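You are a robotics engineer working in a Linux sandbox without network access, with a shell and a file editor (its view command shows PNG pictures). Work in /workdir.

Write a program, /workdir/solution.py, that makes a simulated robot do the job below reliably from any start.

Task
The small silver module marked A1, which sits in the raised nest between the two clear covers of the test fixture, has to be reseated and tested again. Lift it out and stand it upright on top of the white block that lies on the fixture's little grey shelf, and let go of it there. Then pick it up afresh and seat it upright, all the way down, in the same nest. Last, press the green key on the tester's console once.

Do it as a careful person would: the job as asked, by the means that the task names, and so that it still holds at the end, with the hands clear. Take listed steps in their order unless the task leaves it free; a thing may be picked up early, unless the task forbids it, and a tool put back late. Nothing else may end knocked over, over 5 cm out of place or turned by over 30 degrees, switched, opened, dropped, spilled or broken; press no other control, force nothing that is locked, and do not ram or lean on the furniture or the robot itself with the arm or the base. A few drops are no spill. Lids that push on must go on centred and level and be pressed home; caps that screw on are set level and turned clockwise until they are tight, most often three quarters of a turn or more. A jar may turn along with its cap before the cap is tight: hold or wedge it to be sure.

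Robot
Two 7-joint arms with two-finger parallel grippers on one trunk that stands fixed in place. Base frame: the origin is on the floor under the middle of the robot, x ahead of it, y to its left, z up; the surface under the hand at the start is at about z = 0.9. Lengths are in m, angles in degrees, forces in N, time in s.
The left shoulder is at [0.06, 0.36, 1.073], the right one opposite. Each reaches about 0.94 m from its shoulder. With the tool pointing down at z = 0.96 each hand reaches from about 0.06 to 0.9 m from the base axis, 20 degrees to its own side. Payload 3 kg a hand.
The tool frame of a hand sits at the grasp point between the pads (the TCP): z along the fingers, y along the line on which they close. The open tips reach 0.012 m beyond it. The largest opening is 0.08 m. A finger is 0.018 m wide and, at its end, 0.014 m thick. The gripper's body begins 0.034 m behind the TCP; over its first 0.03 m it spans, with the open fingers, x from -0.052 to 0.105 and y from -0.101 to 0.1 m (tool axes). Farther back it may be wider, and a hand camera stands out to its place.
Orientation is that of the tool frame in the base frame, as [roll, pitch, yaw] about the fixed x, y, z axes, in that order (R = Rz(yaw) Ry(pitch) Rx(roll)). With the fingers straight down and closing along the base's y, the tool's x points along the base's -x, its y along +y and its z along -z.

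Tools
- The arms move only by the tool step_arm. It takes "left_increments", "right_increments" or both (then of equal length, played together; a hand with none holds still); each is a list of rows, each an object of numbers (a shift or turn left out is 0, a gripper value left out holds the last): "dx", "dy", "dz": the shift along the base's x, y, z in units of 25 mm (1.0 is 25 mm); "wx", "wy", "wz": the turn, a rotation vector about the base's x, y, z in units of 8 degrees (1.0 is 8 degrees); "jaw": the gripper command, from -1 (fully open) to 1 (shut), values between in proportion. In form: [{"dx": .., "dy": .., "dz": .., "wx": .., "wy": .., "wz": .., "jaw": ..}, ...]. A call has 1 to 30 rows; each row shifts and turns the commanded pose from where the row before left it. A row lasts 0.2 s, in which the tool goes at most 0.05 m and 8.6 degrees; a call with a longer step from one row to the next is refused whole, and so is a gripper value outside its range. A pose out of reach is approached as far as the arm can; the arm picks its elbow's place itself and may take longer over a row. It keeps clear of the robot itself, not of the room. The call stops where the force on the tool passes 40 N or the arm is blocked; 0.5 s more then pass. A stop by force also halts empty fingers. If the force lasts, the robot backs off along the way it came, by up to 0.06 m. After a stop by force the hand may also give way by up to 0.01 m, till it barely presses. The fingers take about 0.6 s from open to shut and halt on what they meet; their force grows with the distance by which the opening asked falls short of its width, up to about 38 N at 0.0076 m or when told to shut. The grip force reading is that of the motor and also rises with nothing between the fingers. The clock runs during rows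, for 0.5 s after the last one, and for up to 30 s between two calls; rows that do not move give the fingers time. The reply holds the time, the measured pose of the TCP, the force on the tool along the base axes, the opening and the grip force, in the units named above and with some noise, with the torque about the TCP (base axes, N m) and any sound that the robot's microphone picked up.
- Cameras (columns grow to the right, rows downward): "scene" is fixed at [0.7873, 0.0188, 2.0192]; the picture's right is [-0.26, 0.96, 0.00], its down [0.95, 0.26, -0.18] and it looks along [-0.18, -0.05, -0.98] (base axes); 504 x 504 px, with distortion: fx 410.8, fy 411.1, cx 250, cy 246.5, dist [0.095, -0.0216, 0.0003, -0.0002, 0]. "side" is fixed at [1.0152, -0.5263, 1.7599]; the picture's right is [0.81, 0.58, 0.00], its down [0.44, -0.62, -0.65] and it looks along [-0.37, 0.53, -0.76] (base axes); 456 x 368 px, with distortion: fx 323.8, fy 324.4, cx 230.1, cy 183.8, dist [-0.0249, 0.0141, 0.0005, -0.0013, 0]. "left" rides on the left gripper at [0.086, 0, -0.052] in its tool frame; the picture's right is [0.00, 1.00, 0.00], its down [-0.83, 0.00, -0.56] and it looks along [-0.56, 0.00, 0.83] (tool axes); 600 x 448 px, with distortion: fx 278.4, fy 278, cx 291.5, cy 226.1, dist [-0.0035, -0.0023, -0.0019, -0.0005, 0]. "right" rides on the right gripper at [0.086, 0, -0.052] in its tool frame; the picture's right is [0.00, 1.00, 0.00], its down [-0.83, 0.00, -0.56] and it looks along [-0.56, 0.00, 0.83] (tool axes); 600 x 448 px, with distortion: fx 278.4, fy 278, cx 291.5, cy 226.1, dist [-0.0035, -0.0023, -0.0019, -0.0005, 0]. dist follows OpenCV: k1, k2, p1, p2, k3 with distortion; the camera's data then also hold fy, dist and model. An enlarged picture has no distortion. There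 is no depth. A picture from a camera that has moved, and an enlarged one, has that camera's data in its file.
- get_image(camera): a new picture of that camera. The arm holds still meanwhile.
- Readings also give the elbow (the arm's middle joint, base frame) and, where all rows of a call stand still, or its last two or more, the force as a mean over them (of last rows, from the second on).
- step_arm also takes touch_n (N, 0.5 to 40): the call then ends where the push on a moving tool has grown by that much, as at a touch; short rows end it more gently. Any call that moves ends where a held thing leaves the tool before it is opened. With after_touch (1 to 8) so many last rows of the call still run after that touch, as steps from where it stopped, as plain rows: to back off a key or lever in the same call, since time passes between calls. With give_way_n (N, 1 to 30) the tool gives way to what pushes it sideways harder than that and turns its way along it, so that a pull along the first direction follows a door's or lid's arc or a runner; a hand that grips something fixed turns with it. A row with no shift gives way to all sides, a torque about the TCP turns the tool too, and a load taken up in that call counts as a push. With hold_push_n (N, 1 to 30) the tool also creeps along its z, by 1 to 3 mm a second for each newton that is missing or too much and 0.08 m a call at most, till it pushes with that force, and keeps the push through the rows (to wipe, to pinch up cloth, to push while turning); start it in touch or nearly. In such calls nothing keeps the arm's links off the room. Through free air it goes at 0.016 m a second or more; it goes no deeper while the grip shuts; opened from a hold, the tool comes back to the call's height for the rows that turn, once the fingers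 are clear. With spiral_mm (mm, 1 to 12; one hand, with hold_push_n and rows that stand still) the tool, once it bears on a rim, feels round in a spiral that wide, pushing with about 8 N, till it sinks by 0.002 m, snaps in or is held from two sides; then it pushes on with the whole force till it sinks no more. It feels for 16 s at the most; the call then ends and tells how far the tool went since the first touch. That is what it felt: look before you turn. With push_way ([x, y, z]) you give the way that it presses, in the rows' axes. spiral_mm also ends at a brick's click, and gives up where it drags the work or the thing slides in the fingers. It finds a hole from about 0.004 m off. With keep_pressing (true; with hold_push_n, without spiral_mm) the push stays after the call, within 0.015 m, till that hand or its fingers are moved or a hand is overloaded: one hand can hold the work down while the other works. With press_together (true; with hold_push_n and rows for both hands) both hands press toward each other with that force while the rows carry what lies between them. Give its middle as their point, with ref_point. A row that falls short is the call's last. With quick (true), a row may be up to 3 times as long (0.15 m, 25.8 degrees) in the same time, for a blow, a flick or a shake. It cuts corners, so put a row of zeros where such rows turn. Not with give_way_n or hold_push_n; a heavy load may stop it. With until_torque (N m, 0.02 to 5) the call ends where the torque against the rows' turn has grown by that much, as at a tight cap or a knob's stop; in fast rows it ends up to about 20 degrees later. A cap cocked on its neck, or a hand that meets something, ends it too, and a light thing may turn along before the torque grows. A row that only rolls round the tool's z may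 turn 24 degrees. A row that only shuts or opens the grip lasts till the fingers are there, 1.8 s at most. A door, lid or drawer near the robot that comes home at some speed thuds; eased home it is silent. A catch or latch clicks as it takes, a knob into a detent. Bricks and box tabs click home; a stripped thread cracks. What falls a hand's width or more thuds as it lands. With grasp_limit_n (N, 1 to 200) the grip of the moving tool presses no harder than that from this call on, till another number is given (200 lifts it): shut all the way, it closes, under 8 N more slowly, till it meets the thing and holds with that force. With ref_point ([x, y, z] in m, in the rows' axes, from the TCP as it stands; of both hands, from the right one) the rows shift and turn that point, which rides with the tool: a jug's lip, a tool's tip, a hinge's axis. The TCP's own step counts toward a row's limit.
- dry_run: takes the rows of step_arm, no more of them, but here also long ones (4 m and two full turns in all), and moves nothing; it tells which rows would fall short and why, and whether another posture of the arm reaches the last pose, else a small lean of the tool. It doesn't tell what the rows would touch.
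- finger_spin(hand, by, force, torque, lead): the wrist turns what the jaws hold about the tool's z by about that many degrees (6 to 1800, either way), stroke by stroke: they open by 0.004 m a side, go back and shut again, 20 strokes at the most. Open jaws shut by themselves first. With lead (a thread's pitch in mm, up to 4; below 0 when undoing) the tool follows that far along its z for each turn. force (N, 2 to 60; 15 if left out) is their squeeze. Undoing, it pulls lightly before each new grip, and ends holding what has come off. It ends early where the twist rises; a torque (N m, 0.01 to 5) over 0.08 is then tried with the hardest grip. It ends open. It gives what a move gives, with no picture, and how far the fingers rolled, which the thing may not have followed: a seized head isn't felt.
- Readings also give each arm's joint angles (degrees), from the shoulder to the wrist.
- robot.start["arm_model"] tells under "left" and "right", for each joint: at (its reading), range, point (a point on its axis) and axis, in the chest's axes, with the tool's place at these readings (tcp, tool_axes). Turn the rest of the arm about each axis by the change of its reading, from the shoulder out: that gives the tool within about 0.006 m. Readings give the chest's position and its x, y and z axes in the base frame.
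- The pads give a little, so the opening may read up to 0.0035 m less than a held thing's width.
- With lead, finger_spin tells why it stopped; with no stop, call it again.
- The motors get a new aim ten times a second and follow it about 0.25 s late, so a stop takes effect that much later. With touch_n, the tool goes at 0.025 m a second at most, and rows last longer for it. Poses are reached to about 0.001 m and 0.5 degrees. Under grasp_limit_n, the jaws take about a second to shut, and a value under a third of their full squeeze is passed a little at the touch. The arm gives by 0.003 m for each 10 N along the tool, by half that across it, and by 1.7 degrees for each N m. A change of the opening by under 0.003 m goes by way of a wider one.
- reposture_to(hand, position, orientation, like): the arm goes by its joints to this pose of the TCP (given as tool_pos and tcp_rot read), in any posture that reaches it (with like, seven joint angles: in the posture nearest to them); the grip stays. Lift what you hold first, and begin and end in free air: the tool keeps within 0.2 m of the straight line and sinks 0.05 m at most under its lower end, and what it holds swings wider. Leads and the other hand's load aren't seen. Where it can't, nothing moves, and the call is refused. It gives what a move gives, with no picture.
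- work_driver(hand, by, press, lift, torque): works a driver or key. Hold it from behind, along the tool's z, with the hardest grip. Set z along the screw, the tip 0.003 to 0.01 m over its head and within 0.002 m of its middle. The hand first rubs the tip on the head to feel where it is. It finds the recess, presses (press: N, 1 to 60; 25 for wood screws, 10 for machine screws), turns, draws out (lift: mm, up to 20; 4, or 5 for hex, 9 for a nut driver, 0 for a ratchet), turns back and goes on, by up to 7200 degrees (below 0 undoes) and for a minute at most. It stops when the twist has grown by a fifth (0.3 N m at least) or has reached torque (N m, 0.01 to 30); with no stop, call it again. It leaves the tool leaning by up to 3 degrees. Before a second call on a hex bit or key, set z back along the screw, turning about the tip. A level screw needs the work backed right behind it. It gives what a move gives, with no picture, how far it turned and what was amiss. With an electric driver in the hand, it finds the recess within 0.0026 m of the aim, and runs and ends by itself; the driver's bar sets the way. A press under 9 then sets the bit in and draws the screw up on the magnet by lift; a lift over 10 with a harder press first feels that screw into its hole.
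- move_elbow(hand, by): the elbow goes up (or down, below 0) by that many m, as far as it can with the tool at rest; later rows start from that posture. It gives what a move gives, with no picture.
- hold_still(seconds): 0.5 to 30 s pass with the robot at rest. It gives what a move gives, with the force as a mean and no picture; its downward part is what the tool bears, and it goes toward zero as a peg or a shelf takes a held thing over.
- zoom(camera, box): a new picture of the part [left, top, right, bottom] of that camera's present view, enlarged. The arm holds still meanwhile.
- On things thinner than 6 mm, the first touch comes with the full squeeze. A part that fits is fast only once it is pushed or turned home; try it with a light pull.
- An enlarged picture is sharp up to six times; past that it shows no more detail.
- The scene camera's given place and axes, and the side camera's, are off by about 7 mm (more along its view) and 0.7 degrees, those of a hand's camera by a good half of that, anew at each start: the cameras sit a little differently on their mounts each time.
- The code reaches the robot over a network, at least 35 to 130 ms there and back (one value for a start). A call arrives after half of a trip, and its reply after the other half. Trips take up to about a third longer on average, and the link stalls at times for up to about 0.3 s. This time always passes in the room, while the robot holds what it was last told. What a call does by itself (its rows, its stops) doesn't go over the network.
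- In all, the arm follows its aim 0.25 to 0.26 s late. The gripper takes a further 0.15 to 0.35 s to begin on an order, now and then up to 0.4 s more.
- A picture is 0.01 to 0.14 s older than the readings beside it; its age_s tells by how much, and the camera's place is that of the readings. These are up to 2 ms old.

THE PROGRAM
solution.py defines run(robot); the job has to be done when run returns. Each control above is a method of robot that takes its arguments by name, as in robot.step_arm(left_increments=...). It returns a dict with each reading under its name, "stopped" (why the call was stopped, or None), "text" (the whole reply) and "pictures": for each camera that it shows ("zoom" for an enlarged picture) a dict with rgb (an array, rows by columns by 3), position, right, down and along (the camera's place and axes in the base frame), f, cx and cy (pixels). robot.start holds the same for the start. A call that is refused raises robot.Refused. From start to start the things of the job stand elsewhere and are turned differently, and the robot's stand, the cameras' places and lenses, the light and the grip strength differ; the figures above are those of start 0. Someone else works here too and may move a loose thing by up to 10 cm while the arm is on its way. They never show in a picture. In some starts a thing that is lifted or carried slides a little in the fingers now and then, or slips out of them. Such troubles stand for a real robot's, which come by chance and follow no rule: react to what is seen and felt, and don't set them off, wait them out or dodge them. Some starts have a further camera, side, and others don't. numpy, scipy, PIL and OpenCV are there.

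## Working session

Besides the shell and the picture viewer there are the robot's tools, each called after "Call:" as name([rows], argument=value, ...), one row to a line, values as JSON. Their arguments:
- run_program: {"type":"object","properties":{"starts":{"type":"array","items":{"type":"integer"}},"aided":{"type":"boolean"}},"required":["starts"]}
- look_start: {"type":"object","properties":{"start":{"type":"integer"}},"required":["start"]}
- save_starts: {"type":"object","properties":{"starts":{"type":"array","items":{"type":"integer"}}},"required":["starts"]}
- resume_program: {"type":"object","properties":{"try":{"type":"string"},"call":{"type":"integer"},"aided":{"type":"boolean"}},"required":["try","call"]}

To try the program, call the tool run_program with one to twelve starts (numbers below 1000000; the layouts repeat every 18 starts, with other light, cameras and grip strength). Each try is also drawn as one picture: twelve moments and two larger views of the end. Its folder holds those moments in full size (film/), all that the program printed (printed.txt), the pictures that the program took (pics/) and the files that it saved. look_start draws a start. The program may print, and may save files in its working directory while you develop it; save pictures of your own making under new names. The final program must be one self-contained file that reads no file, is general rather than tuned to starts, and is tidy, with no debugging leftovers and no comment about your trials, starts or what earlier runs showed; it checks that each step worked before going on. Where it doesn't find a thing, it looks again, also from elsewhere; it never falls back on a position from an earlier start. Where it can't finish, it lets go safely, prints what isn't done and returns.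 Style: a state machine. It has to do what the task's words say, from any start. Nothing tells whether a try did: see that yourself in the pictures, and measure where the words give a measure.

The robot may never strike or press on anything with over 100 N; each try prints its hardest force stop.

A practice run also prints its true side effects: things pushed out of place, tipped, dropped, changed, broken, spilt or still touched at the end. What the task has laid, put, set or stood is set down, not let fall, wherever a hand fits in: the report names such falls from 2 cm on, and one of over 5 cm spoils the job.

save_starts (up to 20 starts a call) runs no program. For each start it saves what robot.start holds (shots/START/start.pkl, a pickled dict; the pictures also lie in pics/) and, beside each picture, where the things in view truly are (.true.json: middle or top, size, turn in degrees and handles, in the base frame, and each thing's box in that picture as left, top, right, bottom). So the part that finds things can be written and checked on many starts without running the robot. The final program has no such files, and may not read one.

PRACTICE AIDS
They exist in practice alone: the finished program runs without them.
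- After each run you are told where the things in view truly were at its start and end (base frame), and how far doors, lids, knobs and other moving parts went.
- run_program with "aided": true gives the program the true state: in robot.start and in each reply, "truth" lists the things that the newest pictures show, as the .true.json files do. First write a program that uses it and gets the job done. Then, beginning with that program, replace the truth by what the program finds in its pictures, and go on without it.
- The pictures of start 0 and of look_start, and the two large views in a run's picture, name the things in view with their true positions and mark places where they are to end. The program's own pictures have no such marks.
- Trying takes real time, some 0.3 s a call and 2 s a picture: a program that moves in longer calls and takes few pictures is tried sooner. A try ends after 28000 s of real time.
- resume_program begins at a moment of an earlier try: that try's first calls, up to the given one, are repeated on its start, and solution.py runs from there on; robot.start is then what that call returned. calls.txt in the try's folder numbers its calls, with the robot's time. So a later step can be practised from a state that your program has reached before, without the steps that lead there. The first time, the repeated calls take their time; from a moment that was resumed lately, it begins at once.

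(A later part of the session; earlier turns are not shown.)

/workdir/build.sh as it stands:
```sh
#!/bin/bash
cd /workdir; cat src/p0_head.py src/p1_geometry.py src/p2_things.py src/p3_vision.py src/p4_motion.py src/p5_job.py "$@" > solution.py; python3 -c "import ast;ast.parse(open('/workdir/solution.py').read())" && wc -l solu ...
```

```bash
cd /workdir && for d in runs/026_*; do echo "$(basename $d) plan=$(grep -c '^> plan' $d/log.txt) search=$(grep -c '^> search' $d/log.txt) block=$(grep -c '^> find_block' $d/log.txt) repost=$(grep -c reposture $d/log.txt) last: $(grep -E '^< (inspect|search)' $d/log.txt | tail -2 | sed -E 's/ [0-9]+s//' | tr -s ' ' | tr '\n' ' ' | cut -c1-170)"; done; ./build.sh; grep -nE "development|pickle|open\(|truth|_log|import time" solution.py; awk 'length>120' solution.py | wc -l; grep -n "#" solution.py | grep -v -- "-----" | sed -E 's/.*# //' | cut -c1-110 | head -50
```

```text
026_start3105 plan=8 search=4 block=5 repost=0 last: < inspect PLAN [ 648.3 -177.2 974. ][0. 0. 0.4] < inspect FIND_KEY [ 848.6 -329.5 948.2][0. 0. 0.3] 
026_start3206 plan=7 search=4 block=5 repost=0 last: < inspect PLAN [ 648.4 -178.8 974.1][ 0. 0. -0.4] < inspect FIND_KEY [ 846.8 -330.5 946.6][ 0. 0. -0.2] 
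026_start3307 plan=4 search=2 block=3 repost=0 last: < search FIND_BLOCK [ 720.8 -348.4 902.5][-0.1 0.8 -7.9] < inspect FIND_KEY [ 847.8 -328.8 947.7][0. 0. 0.2] 
026_start3408 plan=12 search=4 block=7 repost=0 last: < inspect PLAN [ 648.4 -179.3 973.5][ 0. 0. -0.7] < inspect FIND_KEY [ 847.3 -329. 947.1][ 0. 0. -0.4] 
026_start3509 plan=11 search=7 block=8 repost=1 last: < search FIND_BLOCK [ 612.9 -336.1 902.7][ 0.9 0.9 -10.7] < inspect FIND_KEY [ 847.5 -280.4 947.2][ 0. 0. -0.4] 
026_start3610 plan=15 search=7 block=11 repost=1 last: < inspect PLAN [ 649.4 -179.9 973.8][ 0. 0. -0.2] < inspect FIND_KEY [ 849.1 -328.5 948.4][0. 0. 0.5] 
026_start3711 plan=8 search=6 block=7 repost=0 last: < inspect PLAN [ 649.8 -179.8 973. ][ 0. 0. -0.1] < inspect FIND_KEY [ 848.7 -329.3 947. ][ 0. 0. -0.2] 
026_start3812 plan=14 search=7 block=9 repost=2 last: < inspect PLAN [ 648.1 -175.8 974.3][0. 0. 0.3] < inspect FIND_KEY [ 848.7 -328.4 947.6][ 0. 0. -0.5] 
1336 solution.py
0
"A1" about its middle: the A, its hole, the 1
middle of the letters, their right, their up, their scale, the label's half width, bottom and top
on the line through the two screws in the module's sides
the height is over the nest
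The fixture has the axes of the seated module.
handles
pins of the nest
probe, stop
hook, gantry
clamp, its lever
other clamp
post, its bracket
console, tray
how far the edges move in the pictures (m at the thing) for a step of one slack
canvas to a blob's own axes, with the blob as the A alone or as both letters
the tool's axes with the fingers straight down
the hand's turn about the vertical with the wrist midway between its stops
held: the module's pose in tool axes
the pads would bear on the screws
how often one state may be entered before the job is given up
the middle of what is searched for the fixture
a spot of the fixture with room round it for the hand
where else a fallen module is looked for
how high over its target the module is checked; the nest's pins end below that
(slant, lean) to try for a close look
the fixture's pose is also that of the seated module
where the module lies, and where it has been since its last pick
the move under way
-- getting about and looking
-- the states
opposite sides, so that the mount's error cancels
one press, held on until the key is down
```

Call:
run_program(starts=[54000,54001,54002,54003,54004,54005,54006,54007,54008])

```text
start 54000: the program ran to its end; ended at 121 s after 68 calls; force stops 0; side effects: none; picture: runs/027_start54000/film.png
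truly, at the start (base frame, m): small silver module middle [0.848, -0.329, 0.96], turned 90.0 degrees; white setting block middle [0.649, -0.18, 0.964], turned 90.0 degrees; green test key middle [0.792, 0.315, 0.963], slid to -0.0 (shut 0.0, open 0.004); blue program key middle [0.792, 0.263, 0.963], slid to -0.0 (shut 0.0, open 0.004); small silver module middle [0.647, 0.272, 0.918], turned 89.0 degrees; small silver module middle [0.647, 0.327, 0.918], turned 91.0 degrees; small silver module middle [0.647, 0.217, 0.918], turned 87.0 degrees; yellow insulation key middle [0.792, 0.211, 0.963], slid to -0.0 (shut 0.0, open 0.004); small silver module middle [0.707, 0.272, 0.918], turned 90.0 degrees; small silver module middle [0.707, 0.327, 0.918], turned 92.0 degrees; small silver module middle [0.707, 0.217, 0.918], turned 88.0 degrees; small silver module middle [0.647, 0.382, 0.918], turned 93.0 degrees; black module tray middle [0.677, 0.3, 0.906], turned 90.0 degrees; white reset key middle [0.792, 0.159, 0.963], slid to -0.0 (shut 0.0, open 0.004); red emergency stop middle [0.797, 0.094, 0.986], slid to 0.0 (shut 0.0, open 0.008); main switch middle [0.858, 0.308, 0.965], turned to 90.0 degrees (shut 0.0, open 90.0)
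truly, at the end (base frame, m): small silver module middle [0.847, -0.329, 0.96], turned 90.0 degrees; white setting block middle [0.649, -0.18, 0.964], turned 90.0 degrees; green test key middle [0.792, 0.315, 0.963], slid to -0.0 (shut 0.0, open 0.004); small silver module middle [0.647, 0.382, 0.918], turned 93.0 degrees; small silver module middle [0.647, 0.327, 0.918], turned 91.0 degrees; small silver module middle [0.647, 0.272, 0.918], turned 89.0 degrees; small silver module middle [0.707, 0.327, 0.918], turned 92.0 degrees; black module tray middle [0.677, 0.3, 0.906], turned 90.0 degrees; small silver module middle [0.647, 0.217, 0.918], turned 87.0 degrees; green circuit board middle [0.648, 0.481, 0.91], turned 93.0 degrees; small silver module middle [0.707, 0.272, 0.918], turned 90.0 degrees; blue program key middle [0.792, 0.263, 0.963], slid to -0.0 (shut 0.0, open 0.004); small silver module middle [0.707, 0.217, 0.918], turned 88.0 degrees; yellow insulation key middle [0.792, 0.211, 0.963], slid to -0.0 (shut 0.0, open 0.004); green circuit board middle [0.648, 0.555, 0.91], turned 94.0 degrees; blue board tray middle [0.677, 0.555, 0.904], turned 90.0 degrees
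truly, parts that move: green test key slides from 0 (shut) to 4 (open) mm: -0 at the start, -0 to 4 on the way, -0 at the end; blue program key slides from 0 (shut) to 4 (open) mm: -0 at the start, -0 to -0 on the way, -0 at the end; yellow insulation key slides from 0 (shut) to 4 (open) mm: -0 at the start, -0 to -0 on the way, -0 at the end; white reset key slides from 0 (shut) to 4 (open) mm: -0 at the start, -0 to -0 on the way, -0 at the end; red emergency stop slides from 0 (shut) to 8 (open) mm: 0 at the start, 0 to 0 on the way, 0 at the end; main switch turns from 0 (shut) to 90 (open) degrees: 90 at the start, 90 to 90 on the way, 90 at the end; programming cover turns from 0 (shut) to 100 (open) degrees: -0 at the start, -0 to -0 on the way, -0 at the end; insulation test cover turns from 0 (shut) to 100 (open) degrees: -0 at the start, -0 to -0 on the way, -0 at the end
The module is reseated and the green key pressed.

start 54001: the program ran to its end; ended at 126 s after 75 calls; force stops 0; side effects: none; picture: runs/027_start54001/film.png
truly, at the start (base frame, m): small silver module middle [0.848, -0.329, 0.96], turned 90.0 degrees; white setting block middle [0.649, -0.179, 0.964], turned 90.0 degrees; green test key middle [0.792, 0.315, 0.963], slid to -0.0 (shut 0.0, open 0.004); small silver module middle [0.605, 0.252, 0.918], turned 89.0 degrees; small silver module middle [0.605, 0.307, 0.918], turned 91.0 degrees; small silver module middle [0.605, 0.197, 0.918], turned 87.0 degrees; small silver module middle [0.605, 0.362, 0.918], turned 93.0 degrees; black module tray middle [0.635, 0.279, 0.906], turned 90.0 degrees; small silver module middle [0.665, 0.252, 0.918], turned 90.0 degrees; small silver module middle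 [0.665, 0.307, 0.918], turned 92.0 degrees; small silver module middle [0.665, 0.197, 0.918], turned 88.0 degrees; right clamp lever middle [0.765, -0.08, 0.957], turned to -0.0 degrees (shut 0.0, open 59.0); green circuit board middle [0.606, 0.46, 0.91], turned 93.0 degrees; right clamp bar middle [0.765, -0.104, 0.917], turned to -1.0 degrees (shut -3.0, open 90.0); blue program key middle [0.792, 0.263, 0.963], slid to -0.0 (shut 0.0, open 0.004); insulation test cover middle [0.835, -0.226, 0.932], turned to -0.0 degrees (shut 0.0, open 100.0)
truly, at the end (base frame, m): small silver module middle [0.847, -0.329, 0.96], turned 90.0 degrees; white setting block middle [0.649, -0.179, 0.964], turned 90.0 degrees; green test key middle [0.792, 0.315, 0.963], slid to -0.0 (shut 0.0, open 0.004); small silver module middle [0.605, 0.362, 0.918], turned 93.0 degrees; small silver module middle [0.605, 0.307, 0.918], turned 91.0 degrees; small silver module middle [0.605, 0.252, 0.918], turned 89.0 degrees; small silver module middle [0.665, 0.307, 0.918], turned 92.0 degrees; green circuit board middle [0.606, 0.46, 0.91], turned 93.0 degrees; black module tray middle [0.635, 0.279, 0.906], turned 90.0 degrees; small silver module middle [0.665, 0.252, 0.918], turned 90.0 degrees; small silver module middle [0.605, 0.197, 0.918], turned 87.0 degrees; blue program key middle [0.792, 0.263, 0.963], slid to -0.0 (shut 0.0, open 0.004); green circuit board middle [0.606, 0.534, 0.91], turned 94.0 degrees; small silver module middle [0.665, 0.197, 0.918], turned 88.0 degrees; blue board tray middle [0.635, 0.534, 0.904], turned 90.0 degrees; green circuit board middle [0.664, 0.534, 0.91], turned 91.0 degrees
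truly, parts that move: green test key slides from 0 (shut) to 4 (open) mm: -0 at the start, -0 to 4 on the way, -0 at the end; right clamp lever turns from 0 (shut) to 59 (open) degrees: -0 at the start, -0 to -0 on the way, -0 at the end; right clamp bar turns from -3 (shut) to 90 (open) degrees: -1 at the start, -1 to -1 on the way, -1 at the end; blue program key slides from 0 (shut) to 4 (open) mm: -0 at the start, -0 to -0 on the way, -0 at the end; insulation test cover turns from 0 (shut) to 100 (open) degrees: -0 at the start, -0 to -0 on the way, -0 at the end; programming cover turns from 0 (shut) to 100 (open) degrees: -0 at the start, -0 to -0 on the way, -0 at the end; test probe slides from 0 (shut) to 12 (open) mm: -0 at the start, -0 to -0 on the way, -0 at the end; left clamp bar turns from -3 (shut) to 90 (open) degrees: -1.7 at the start, -1.7 to -1.7 on the way, -1.7 at the end
The module is reseated and the green key pressed.

start 54002: the program ran to its end; ended at 130 s after 75 calls; force stops 0; side effects: none; picture: runs/027_start54002/film.png
truly, at the start (base frame, m): small silver module middle [0.848, -0.329, 0.96], turned 90.0 degrees; white setting block middle [0.649, -0.179, 0.964], turned 90.0 degrees; green test key middle [0.792, 0.315, 0.963], slid to -0.0 (shut 0.0, open 0.004); small silver module middle [0.605, 0.25, 0.918], turned 87.0 degrees; small silver module middle [0.605, 0.305, 0.918], turned 89.0 degrees; small silver module middle [0.665, 0.25, 0.918], turned 88.0 degrees; yellow insulation key middle [0.792, 0.211, 0.963], slid to -0.0 (shut 0.0, open 0.004); blue program key middle [0.792, 0.263, 0.963], slid to -0.0 (shut 0.0, open 0.004); red emergency stop middle [0.797, 0.094, 0.986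], slid to 0.0 (shut 0.0, open 0.008); small silver module middle [0.665, 0.305, 0.918], turned 90.0 degrees; white reset key middle [0.792, 0.159, 0.963], slid to -0.0 (shut 0.0, open 0.004); small silver module middle [0.605, 0.36, 0.918], turned 91.0 degrees; black module tray middle [0.635, 0.332, 0.906], turned 90.0 degrees; small silver module middle [0.665, 0.36, 0.918], turned 92.0 degrees; small silver module middle [0.605, 0.415, 0.918], turned 93.0 degrees
truly, at the end (base frame, m): small silver module middle [0.847, -0.33, 0.96], turned 90.0 degrees; white setting block middle [0.649, -0.179, 0.964], turned 90.0 degrees; green test key middle [0.792, 0.315, 0.963], slid to -0.0 (shut 0.0, open 0.004); small silver module middle [0.605, 0.36, 0.918], turned 91.0 degrees; small silver module middle [0.605, 0.415, 0.918], turned 93.0 degrees; small silver module middle [0.605, 0.305, 0.918], turned 89.0 degrees; small silver module middle [0.665, 0.36, 0.918], turned 92.0 degrees; small silver module middle [0.605, 0.25, 0.918], turned 87.0 degrees; small silver module middle [0.665, 0.305, 0.918], turned 90.0 degrees; black module tray middle [0.635, 0.332, 0.906], turned 90.0 degrees; small silver module middle [0.665, 0.25, 0.918], turned 88.0 degrees; green circuit board middle [0.606, 0.513, 0.91], turned 93.0 degrees; blue program key middle [0.792, 0.263, 0.963], slid to -0.0 (shut 0.0, open 0.004); yellow insulation key middle [0.792, 0.211, 0.963], slid to -0.0 (shut 0.0, open 0.004); green circuit board middle [0.606, 0.587, 0.91], turned 94.0 degrees; main switch middle [0.858, 0.308, 0.965], turned to 90.0 degrees (shut 0.0, open 90.0)
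truly, parts that move: green test key slides from 0 (shut) to 4 (open) mm: -0 at the start, -0 to 4 on the way, -0 at the end; yellow insulation key slides from 0 (shut) to 4 (open) mm: -0 at the start, -0 to -0 on the way, -0 at the end; blue program key slides from 0 (shut) to 4 (open) mm: -0 at the start, -0 to -0 on the way, -0 at the end; red emergency stop slides from 0 (shut) to 8 (open) mm: 0 at the start, 0 to 0 on the way, 0 at the end; white reset key slides from 0 (shut) to 4 (open) mm: -0 at the start, -0 to -0 on the way, -0 at the end; main switch turns from 0 (shut) to 90 (open) degrees: 90 at the start, 90 to 90 on the way, 90 at the end; programming cover turns from 0 (shut) to 100 (open) degrees: -0 at the start, -0 to -0 on the way, -0 at the end; insulation test cover turns from 0 (shut) to 100 (open) degrees: -0 at the start, -0 to -0 on the way, -0 at the end
The module is reseated and the green key pressed.

start 54003: the program ran to its end; ended at 310 s after 209 calls; force stops 0; side effects: none; picture: runs/027_start54003/film.png
truly, at the start (base frame, m): small silver module middle [0.848, -0.329, 0.96], turned 90.0 degrees; white setting block middle [0.649, -0.18, 0.964], turned 90.0 degrees; green test key middle [0.792, 0.315, 0.963], slid to -0.0 (shut 0.0, open 0.004); right clamp lever middle [0.765, -0.08, 0.957], turned to -0.0 degrees (shut 0.0, open 59.0); small silver module middle [0.648, 0.327, 0.918], turned 91.0 degrees; small silver module middle [0.648, 0.272, 0.918], turned 89.0 degrees; small silver module middle [0.648, 0.382, 0.918], turned 93.0 degrees; small silver module middle [0.648, 0.217, 0.918], turned 87.0 degrees; right clamp bar middle [0.765, -0.104, 0.917], turned to -1.0 degrees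 (shut -3.0, open 90.0); small silver module middle [0.708, 0.327, 0.918], turned 92.0 degrees; black module tray middle [0.678, 0.3, 0.906], turned 90.0 degrees; small silver module middle [0.708, 0.272, 0.918], turned 90.0 degrees; blue program key middle [0.792, 0.263, 0.963], slid to -0.0 (shut 0.0, open 0.004); small silver module middle [0.708, 0.217, 0.918], turned 88.0 degrees; yellow insulation key middle [0.792, 0.211, 0.963], slid to -0.0 (shut 0.0, open 0.004); insulation test cover middle [0.835, -0.227, 0.932], turned to -0.0 degrees (shut 0.0, open 100.0)
truly, at the end (base frame, m): small silver module middle [0.847, -0.33, 0.96], turned 90.0 degrees; white setting block middle [0.644, -0.173, 0.964], turned 94.0 degrees; green test key middle [0.792, 0.315, 0.963], slid to -0.0 (shut 0.0, open 0.004); right clamp lever middle [0.765, -0.08, 0.957], turned to -0.0 degrees (shut 0.0, open 59.0); right clamp bar middle [0.765, -0.104, 0.917], turned to -1.0 degrees (shut -3.0, open 90.0); small silver module middle [0.648, 0.382, 0.918], turned 93.0 degrees; small silver module middle [0.648, 0.327, 0.918], turned 91.0 degrees; small silver module middle [0.648, 0.272, 0.918], turned 89.0 degrees; insulation test cover middle [0.835, -0.227, 0.932], turned to -0.0 degrees (shut 0.0, open 100.0); small silver module middle [0.708, 0.327, 0.918], turned 92.0 degrees; black module tray middle [0.678, 0.3, 0.906], turned 90.0 degrees; green circuit board middle [0.649, 0.481, 0.91], turned 93.0 degrees; small silver module middle [0.648, 0.217, 0.918], turned 87.0 degrees; steel earthing plate middle [0.82, -0.115, 0.921], turned 90.0 degrees; small silver module middle [0.708, 0.272, 0.918], turned 90.0 degrees; blue program key middle [0.792, 0.263, 0.963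], slid to -0.0 (shut 0.0, open 0.004)
truly, parts that move: green test key slides from 0 (shut) to 4 (open) mm: -0 at the start, -0 to 4 on the way, -0 at the end; right clamp lever turns from 0 (shut) to 59 (open) degrees: -0 at the start, -0 to -0 on the way, -0 at the end; right clamp bar turns from -3 (shut) to 90 (open) degrees: -1 at the start, -1 to -1 on the way, -1 at the end; blue program key slides from 0 (shut) to 4 (open) mm: -0 at the start, -0 to -0 on the way, -0 at the end; yellow insulation key slides from 0 (shut) to 4 (open) mm: -0 at the start, -0 to -0 on the way, -0 at the end; insulation test cover turns from 0 (shut) to 100 (open) degrees: -0 at the start, -0 to -0 on the way, -0 at the end; programming cover turns from 0 (shut) to 100 (open) degrees: -0 at the start, -0 to -0 on the way, -0 at the end; test probe slides from 0 (shut) to 12 (open) mm: -0 at the start, -0 to -0 on the way, -0 at the end
The module slipped out of the fingers.
The module slipped out of the fingers.
The fingers did not get the module.
LET_GO was cut short: the arm fell short
The module is reseated and the green key pressed.

start 54004: the program ran to its end; ended at 129 s after 77 calls; force stops 0; side effects: none; picture: runs/027_start54004/film.png
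truly, at the start (base frame, m): small silver module middle [0.848, -0.329, 0.96], turned 90.0 degrees; white setting block middle [0.649, -0.179, 0.964], turned 90.0 degrees; green test key middle [0.792, 0.315, 0.963], slid to -0.0 (shut 0.0, open 0.004); small silver module middle [0.605, 0.298, 0.918], turned 89.0 degrees; small silver module middle [0.605, 0.353, 0.918], turned 91.0 degrees; small silver module middle [0.605, 0.243, 0.918], turned 87.0 degrees; small silver module middle [0.665, 0.298, 0.918], turned 90.0 degrees; small silver module middle [0.665, 0.353, 0.918], turned 92.0 degrees; small silver module middle [0.605, 0.408, 0.918], turned 93.0 degrees; small silver module middle [0.665, 0.243, 0.918], turned 88.0 degrees; black module tray middle [0.635, 0.325, 0.906], turned 90.0 degrees; blue program key middle [0.792, 0.263, 0.963], slid to -0.0 (shut 0.0, open 0.004); right clamp lever middle [0.765, -0.08, 0.957], turned to -0.0 degrees (shut 0.0, open 59.0); yellow insulation key middle [0.792, 0.211, 0.963], slid to -0.0 (shut 0.0, open 0.004); white reset key middle [0.792, 0.159, 0.963], slid to -0.0 (shut 0.0, open 0.004); main switch middle [0.858, 0.308, 0.965], turned to 90.0 degrees (shut 0.0, open 90.0)
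truly, at the end (base frame, m): small silver module middle [0.847, -0.33, 0.96], turned 90.0 degrees; white setting block middle [0.649, -0.179, 0.964], turned 90.0 degrees; green test key middle [0.792, 0.315, 0.963], slid to -0.0 (shut 0.0, open 0.004); small silver module middle [0.605, 0.353, 0.918], turned 91.0 degrees; small silver module middle [0.605, 0.408, 0.918], turned 93.0 degrees; small silver module middle [0.605, 0.298, 0.918], turned 89.0 degrees; small silver module middle [0.665, 0.353, 0.918], turned 92.0 degrees; small silver module middle [0.605, 0.243, 0.918], turned 87.0 degrees; small silver module middle [0.665, 0.298, 0.918], turned 90.0 degrees; black module tray middle [0.635, 0.325, 0.906], turned 90.0 degrees; small silver module middle [0.665, 0.243, 0.918], turned 88.0 degrees; green circuit board middle [0.606, 0.506, 0.91], turned 93.0 degrees; blue program key middle [0.792, 0.263, 0.963], slid to -0.0 (shut 0.0, open 0.004); right clamp lever middle [0.765, -0.08, 0.957], turned to -0.0 degrees (shut 0.0, open 59.0); yellow insulation key middle [0.792, 0.211, 0.963], slid to -0.0 (shut 0.0, open 0.004); green circuit board middle [0.606, 0.58, 0.91], turned 94.0 degrees
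truly, parts that move: green test key slides from 0 (shut) to 4 (open) mm: -0 at the start, -0 to 4 on the way, -0 at the end; blue program key slides from 0 (shut) to 4 (open) mm: -0 at the start, -0 to -0 on the way, -0 at the end; right clamp lever turns from 0 (shut) to 59 (open) degrees: -0 at the start, -0 to -0 on the way, -0 at the end; yellow insulation key slides from 0 (shut) to 4 (open) mm: -0 at the start, -0 to -0 on the way, -0 at the end; white reset key slides from 0 (shut) to 4 (open) mm: -0 at the start, -0 to -0 on the way, -0 at the end; main switch turns from 0 (shut) to 90 (open) degrees: 90 at the start, 90 to 90 on the way, 90 at the end; insulation test cover turns from 0 (shut) to 100 (open) degrees: -0 at the start, -0 to -0 on the way, -0 at the end; programming cover turns from 0 (shut) to 100 (open) degrees: -0 at the start, -0 to -0 on the way, -0 at the end
The module is reseated and the green key pressed.

start 54005: the program ran to its end; ended at 182 s after 102 calls; force stops 0; side effects: none; picture: runs/027_start54005/film.png
truly, at the start (base frame, m): small silver module middle [0.898, -0.329, 0.96], turned 90.0 degrees; white setting block middle [0.698, -0.171, 0.964], turned 3.0 degrees; green test key middle [0.842, 0.315, 0.963], slid to -0.0 (shut 0.0, open 0.004); small silver module middle [0.681, 0.272, 0.918], turned 89.0 degrees; small silver module middle [0.681, 0.217, 0.918], turned 87.0 degrees; small silver module middle [0.681, 0.327, 0.918], turned 91.0 degrees; small silver module middle [0.681, 0.382, 0.918], turned 93.0 degrees; small silver module middle [0.741, 0.272, 0.918], turned 90.0 degrees; black module tray middle [0.711, 0.3, 0.906], turned 90.0 degrees; small silver module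 middle [0.741, 0.217, 0.918], turned 88.0 degrees; small silver module middle [0.741, 0.327, 0.918], turned 92.0 degrees; blue program key middle [0.842, 0.263, 0.963], slid to -0.0 (shut 0.0, open 0.004); yellow insulation key middle [0.842, 0.211, 0.963], slid to -0.0 (shut 0.0, open 0.004); white reset key middle [0.842, 0.159, 0.963], slid to -0.0 (shut 0.0, open 0.004); red emergency stop middle [0.847, 0.094, 0.986], slid to 0.0 (shut 0.0, open 0.008); green circuit board middle [0.682, 0.481, 0.91], turned 93.0 degrees
truly, at the end (base frame, m): small silver module middle [0.897, -0.329, 0.96], turned 90.0 degrees; white setting block middle [0.698, -0.171, 0.964], turned 3.0 degrees; green test key middle [0.842, 0.315, 0.963], slid to -0.0 (shut 0.0, open 0.004); small silver module middle [0.681, 0.382, 0.918], turned 93.0 degrees; small silver module middle [0.681, 0.327, 0.918], turned 91.0 degrees; small silver module middle [0.681, 0.272, 0.918], turned 89.0 degrees; green circuit board middle [0.682, 0.481, 0.91], turned 93.0 degrees; small silver module middle [0.741, 0.327, 0.918], turned 92.0 degrees; small silver module middle [0.681, 0.217, 0.918], turned 87.0 degrees; black module tray middle [0.711, 0.3, 0.906], turned 90.0 degrees; small silver module middle [0.741, 0.272, 0.918], turned 90.0 degrees; small silver module middle [0.741, 0.217, 0.918], turned 88.0 degrees; green circuit board middle [0.682, 0.555, 0.91], turned 94.0 degrees; blue program key middle [0.842, 0.263, 0.963], slid to -0.0 (shut 0.0, open 0.004); blue board tray middle [0.711, 0.555, 0.904], turned 90.0 degrees; yellow insulation key middle [0.842, 0.211, 0.963], slid to -0.0 (shut 0.0, open 0.004)
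truly, parts that move: green test key slides from 0 (shut) to 4 (open) mm: -0 at the start, -0 to 4 on the way, -0 at the end; blue program key slides from 0 (shut) to 4 (open) mm: -0 at the start, -0 to -0 on the way, -0 at the end; yellow insulation key slides from 0 (shut) to 4 (open) mm: -0 at the start, -0 to -0 on the way, -0 at the end; white reset key slides from 0 (shut) to 4 (open) mm: -0 at the start, -0 to -0 on the way, -0 at the end; red emergency stop slides from 0 (shut) to 8 (open) mm: 0 at the start, 0 to 0 on the way, 0 at the end; insulation test cover turns from 0 (shut) to 100 (open) degrees: -0 at the start, -0 to -0 on the way, -0 at the end; programming cover turns from 0 (shut) to 100 (open) degrees: -0 at the start, -0 to -0 on the way, -0 at the end; test probe slides from 0 (shut) to 12 (open) mm: -0 at the start, -0 to -0 on the way, -0 at the end
The module slipped out of the fingers.
The module is reseated and the green key pressed.

start 54006: the program ran to its end; ended at 124 s after 73 calls; force stops 0; side effects: none; picture: runs/027_start54006/film.png
truly, at the start (base frame, m): small silver module middle [0.848, -0.329, 0.96], turned 90.0 degrees; white setting block middle [0.649, -0.18, 0.964], turned 90.0 degrees; green test key middle [0.792, 0.315, 0.963], slid to -0.0 (shut 0.0, open 0.004); right clamp lever middle [0.765, -0.08, 0.957], turned to -0.0 degrees (shut 0.0, open 59.0); small silver module middle [0.605, 0.243, 0.918], turned 87.0 degrees; right clamp bar middle [0.765, -0.104, 0.917], turned to -1.0 degrees (shut -3.0, open 90.0); small silver module middle [0.605, 0.298, 0.918], turned 89.0 degrees
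truly, at the end (base frame, m): small silver module middle [0.847, -0.33, 0.96], turned 90.0 degrees; white setting block middle [0.649, -0.18, 0.964], turned 90.0 degrees; green test key middle [0.792, 0.315, 0.963], slid to -0.0 (shut 0.0, open 0.004); small silver module middle [0.605, 0.353, 0.918], turned 91.0 degrees; small silver module middle [0.605, 0.408, 0.918], turned 93.0 degrees; small silver module middle [0.605, 0.298, 0.918], turned 89.0 degrees; small silver module middle [0.665, 0.354, 0.918], turned 92.0 degrees; small silver module middle [0.605, 0.243, 0.918], turned 87.0 degrees; small silver module middle [0.665, 0.298, 0.918], turned 90.0 degrees; black module tray middle [0.635, 0.326, 0.906], turned 90.0 degrees; small silver module middle [0.665, 0.243, 0.918], turned 88.0 degrees; green circuit board middle [0.606, 0.507, 0.91], turned 93.0 degrees; blue program key middle [0.792, 0.263, 0.963], slid to -0.0 (shut 0.0, open 0.004); yellow insulation key middle [0.792, 0.211, 0.963], slid to -0.0 (shut 0.0, open 0.004); green circuit board middle [0.606, 0.581, 0.91], turned 94.0 degrees; right clamp lever middle [0.765, -0.08, 0.957], turned to -0.0 degrees (shut 0.0, open 59.0)
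truly, parts that move: green test key slides from 0 (shut) to 4 (open) mm: -0 at the start, -0 to 4 on the way, -0 at the end; right clamp lever turns from 0 (shut) to 59 (open) degrees: -0 at the start, -0 to -0 on the way, -0 at the end; right clamp bar turns from -3 (shut) to 90 (open) degrees: -1 at the start, -1 to -1 on the way, -1 at the end; blue program key slides from 0 (shut) to 4 (open) mm: -0 at the start, -0 to -0 on the way, -0 at the end; yellow insulation key slides from 0 (shut) to 4 (open) mm: -0 at the start, -0 to -0 on the way, -0 at the end; insulation test cover turns from 0 (shut) to 100 (open) degrees: -0 at the start, -0 to -0 on the way, -0 at the end; programming cover turns from 0 (shut) to 100 (open) degrees: -0 at the start, -0 to -0 on the way, -0 at the end; test probe slides from 0 (shut) to 12 (open) mm: -0 at the start, -0 to -0 on the way, -0 at the end
The module is reseated and the green key pressed.

start 54007: the program ran to its end; ended at 135 s after 77 calls; force stops 0; side effects: none; picture: runs/027_start54007/film.png
truly, at the start (base frame, m): small silver module middle [0.848, -0.329, 0.96], turned 90.0 degrees; white setting block middle [0.65, -0.193, 0.964], turned 77.0 degrees; green test key middle [0.792, 0.315, 0.963], slid to -0.0 (shut 0.0, open 0.004); small silver module middle [0.605, 0.243, 0.918], turned 89.0 degrees; small silver module middle [0.605, 0.298, 0.918], turned 91.0 degrees; small silver module middle [0.605, 0.188, 0.918], turned 87.0 degrees; small silver module middle [0.665, 0.243, 0.918], turned 90.0 degrees; small silver module middle [0.665, 0.298, 0.918], turned 92.0 degrees; small silver module middle [0.665, 0.188, 0.918], turned 88.0 degrees; small silver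 module middle [0.605, 0.353, 0.918], turned 93.0 degrees; black module tray middle [0.635, 0.271, 0.906], turned 90.0 degrees; blue program key middle [0.792, 0.263, 0.963], slid to -0.0 (shut 0.0, open 0.004); yellow insulation key middle [0.792, 0.211, 0.963], slid to -0.0 (shut 0.0, open 0.004); white reset key middle [0.792, 0.159, 0.963], slid to -0.0 (shut 0.0, open 0.004); red emergency stop middle [0.797, 0.094, 0.986], slid to 0.0 (shut 0.0, open 0.008); test voltage dial middle [0.858, 0.236, 0.965], turned to 45.0 degrees (shut 0.0, open 90.0)
truly, at the end (base frame, m): small silver module middle [0.847, -0.33, 0.96], turned 90.0 degrees; white setting block middle [0.65, -0.193, 0.964], turned 77.0 degrees; green test key middle [0.792, 0.315, 0.963], slid to -0.0 (shut 0.0, open 0.004); small silver module middle [0.605, 0.353, 0.918], turned 93.0 degrees; small silver module middle [0.605, 0.298, 0.918], turned 91.0 degrees; small silver module middle [0.605, 0.243, 0.918], turned 89.0 degrees; small silver module middle [0.665, 0.298, 0.918], turned 92.0 degrees; green circuit board middle [0.606, 0.452, 0.91], turned 93.0 degrees; black module tray middle [0.635, 0.271, 0.906], turned 90.0 degrees; small silver module middle [0.665, 0.243, 0.918], turned 90.0 degrees; small silver module middle [0.605, 0.188, 0.918], turned 87.0 degrees; green circuit board middle [0.606, 0.526, 0.91], turned 94.0 degrees; blue program key middle [0.792, 0.263, 0.963], slid to -0.0 (shut 0.0, open 0.004); small silver module middle [0.665, 0.188, 0.918], turned 88.0 degrees; blue board tray middle [0.635, 0.526, 0.904], turned 90.0 degrees; green circuit board middle [0.664, 0.526, 0.91], turned 91.0 degrees
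truly, parts that move: green test key slides from 0 (shut) to 4 (open) mm: -0 at the start, -0 to 4 on the way, -0 at the end; blue program key slides from 0 (shut) to 4 (open) mm: -0 at the start, -0 to -0 on the way, -0 at the end; yellow insulation key slides from 0 (shut) to 4 (open) mm: -0 at the start, -0 to -0 on the way, -0 at the end; white reset key slides from 0 (shut) to 4 (open) mm: -0 at the start, -0 to -0 on the way, -0 at the end; red emergency stop slides from 0 (shut) to 8 (open) mm: 0 at the start, 0 to 0 on the way, 0 at the end; test voltage dial turns from 0 (shut) to 90 (open) degrees: 45 at the start, 45 to 45 on the way, 45 at the end; insulation test cover turns from 0 (shut) to 100 (open) degrees: -0 at the start, -0 to -0 on the way, -0 at the end; programming cover turns from 0 (shut) to 100 (open) degrees: -0 at the start, -0 to -0 on the way, -0 at the end
The module is reseated and the green key pressed.

start 54008: the program ran to its end; ended at 133 s after 77 calls; force stops 0; side effects: none; picture: runs/027_start54008/film.png
truly, at the start (base frame, m): small silver module middle [0.848, -0.329, 0.96], turned 90.0 degrees; white setting block middle [0.649, -0.179, 0.964], turned 90.0 degrees; green test key middle [0.792, 0.315, 0.963], slid to -0.0 (shut 0.0, open 0.004); yellow insulation key middle [0.792, 0.211, 0.963], slid to -0.0 (shut 0.0, open 0.004); blue program key middle [0.792, 0.263, 0.963], slid to -0.0 (shut 0.0, open 0.004); small silver module middle [0.654, 0.218, 0.918], turned 87.0 degrees; white reset key middle [0.792, 0.159, 0.963], slid to -0.0 (shut 0.0, open 0.004); small silver module middle [0.654, 0.273, 0.918], turned 89.0 degrees; red emergency stop middle [0.797, 0.094, 0.986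], slid to 0.0 (shut 0.0, open 0.008); small silver module middle [0.714, 0.218, 0.918], turned 88.0 degrees; small silver module middle [0.714, 0.273, 0.918], turned 90.0 degrees; small silver module middle [0.654, 0.328, 0.918], turned 91.0 degrees; right clamp lever middle [0.765, -0.08, 0.957], turned to -0.0 degrees (shut 0.0, open 59.0); small silver module middle [0.714, 0.328, 0.918], turned 92.0 degrees; black module tray middle [0.684, 0.3, 0.906], turned 90.0 degrees; test voltage dial middle [0.858, 0.236, 0.965], turned to 45.0 degrees (shut 0.0, open 90.0)
truly, at the end (base frame, m): small silver module middle [0.847, -0.33, 0.96], turned 90.0 degrees; white setting block middle [0.649, -0.179, 0.964], turned 90.0 degrees; green test key middle [0.792, 0.315, 0.963], slid to -0.0 (shut 0.0, open 0.004); small silver module middle [0.654, 0.383, 0.918], turned 93.0 degrees; small silver module middle [0.654, 0.328, 0.918], turned 91.0 degrees; small silver module middle [0.654, 0.273, 0.918], turned 89.0 degrees; right clamp lever middle [0.765, -0.08, 0.957], turned to -0.0 degrees (shut 0.0, open 59.0); small silver module middle [0.714, 0.328, 0.918], turned 92.0 degrees; black module tray middle [0.684, 0.3, 0.906], turned 90.0 degrees; small silver module middle [0.654, 0.218, 0.918], turned 87.0 degrees; green circuit board middle [0.655, 0.481, 0.91], turned 93.0 degrees; small silver module middle [0.714, 0.273, 0.918], turned 90.0 degrees; blue program key middle [0.792, 0.263, 0.963], slid to -0.0 (shut 0.0, open 0.004); small silver module middle [0.714, 0.218, 0.918], turned 88.0 degrees; right clamp bar middle [0.765, -0.104, 0.917], turned to -1.0 degrees (shut -3.0, open 90.0); yellow insulation key middle [0.792, 0.211, 0.963], slid to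 -0.0 (shut 0.0, open 0.004)
truly, parts that move: green test key slides from 0 (shut) to 4 (open) mm: -0 at the start, -0 to 4 on the way, -0 at the end; yellow insulation key slides from 0 (shut) to 4 (open) mm: -0 at the start, -0 to -0 on the way, -0 at the end; blue program key slides from 0 (shut) to 4 (open) mm: -0 at the start, -0 to -0 on the way, -0 at the end; white reset key slides from 0 (shut) to 4 (open) mm: -0 at the start, -0 to -0 on the way, -0 at the end; red emergency stop slides from 0 (shut) to 8 (open) mm: 0 at the start, 0 to 0 on the way, 0 at the end; right clamp lever turns from 0 (shut) to 59 (open) degrees: -0 at the start, -0 to -0 on the way, -0 at the end; test voltage dial turns from 0 (shut) to 90 (open) degrees: 45 at the start, 45 to 45 on the way, 45 at the end; right clamp bar turns from -3 (shut) to 90 (open) degrees: -1 at the start, -1 to -1 on the way, -1 at the end
The module is reseated and the green key pressed.
```

```bash
cd /workdir/runs/027_start54003 && cat printed.txt | head -8; ls pics | grep -v json | wc -l; ls pics | grep -v json | tr '\n' ' ' | cut -c1-900; python3 - <<'E'
import glob,cv2,numpy as np
fs=[f for f in sorted(glob.glob('pics/*zoom*.png'))][8:]
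ims=[]
for f in fs:
    im=cv2.resize(cv2.imread(f),(176,132),interpolation=cv2.INTER_AREA); cv2.putText(im,f.split('/')[1][:3],(2,12),0,.45,(0,255,255),1); ims.append(im)
while len(ims)%8: ims.append(np.zeros_like(ims[0]))
cv2.imwrite('/tmp/v.png',np.vstack([np.hstack(ims[i:i+8]) for i in range(0,len(ims),8)]))
E
```

```text
The module slipped out of the fingers.
The module slipped out of the fingers.
The fingers did not get the module.
LET_GO was cut short: the arm fell short
The module is reseated and the green key pressed.
57
000_left.png 000_right.png 000_scene.png 000_side.png 002_zoom.png 006_zoom.png 009_zoom.png 013_zoom.png 017_zoom.png 020_zoom.png 024_zoom.png 029_zoom.png 038_zoom.png 039_zoom.png 046_zoom.png 051_zoom.png 066_zoom.png 067_zoom.png 068_zoom.png 069_zoom.png 070_zoom.png 073_zoom.png 077_zoom.png 080_zoom.png 085_zoom.png 102_zoom.png 103_zoom.png 104_zoom.png 107_zoom.png 111_zoom.png 114_zoom.png 119_zoom.png 135_zoom.png 136_zoom.png 137_zoom.png 138_zoom.png 139_zoom.png 142_zoom.png 145_zoom.png 149_zoom.png 155_zoom.png 164_zoom.png 165_zoom.png 186_zoom.png 187_zoom.png 188_zoom.png 189_zoom.png 190_zoom.png 193_zoom.png 196_zoom.png 200_zoom.png 204_zoom.png 214_zoom.png 229_zoom.png 234_zoom.png 236_zoom.png 238_zoom.png 
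```

View /tmp/v.png

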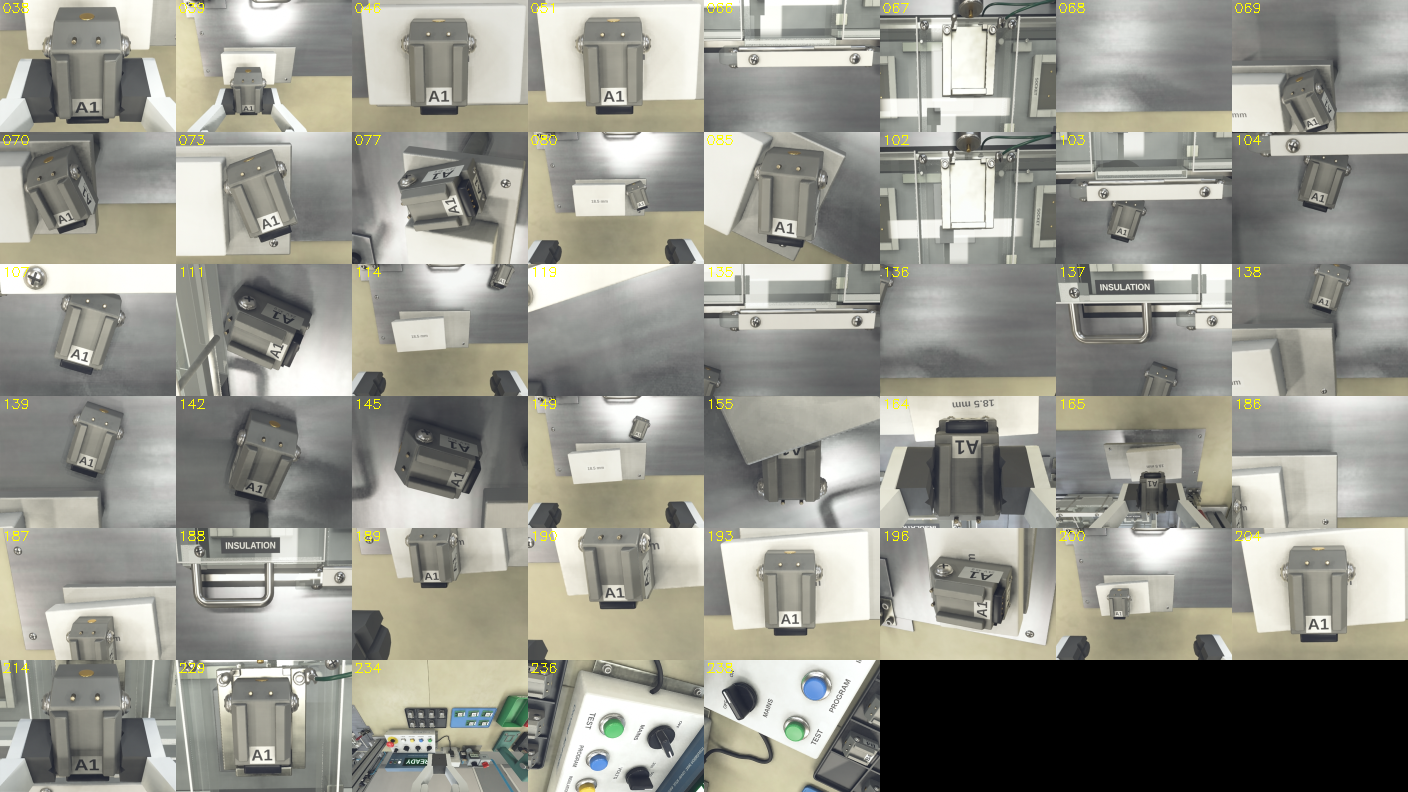

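```bash
cd /workdir && wc -l solution.py && md5sum solution.py && ls runs | tail -5 && ls runs/027 | head -20 && grep -n -i -E "truth|debug|open\(|imwrite|start [0-9]" solution.py | head
```

```text
1336 solution.py
1fed7091d37cfc1314821ec150e370b5  solution.py
027_start54004
027_start54005
027_start54006
027_start54007
027_start54008ls: cannot access 'runs/027': No such file or directory
```

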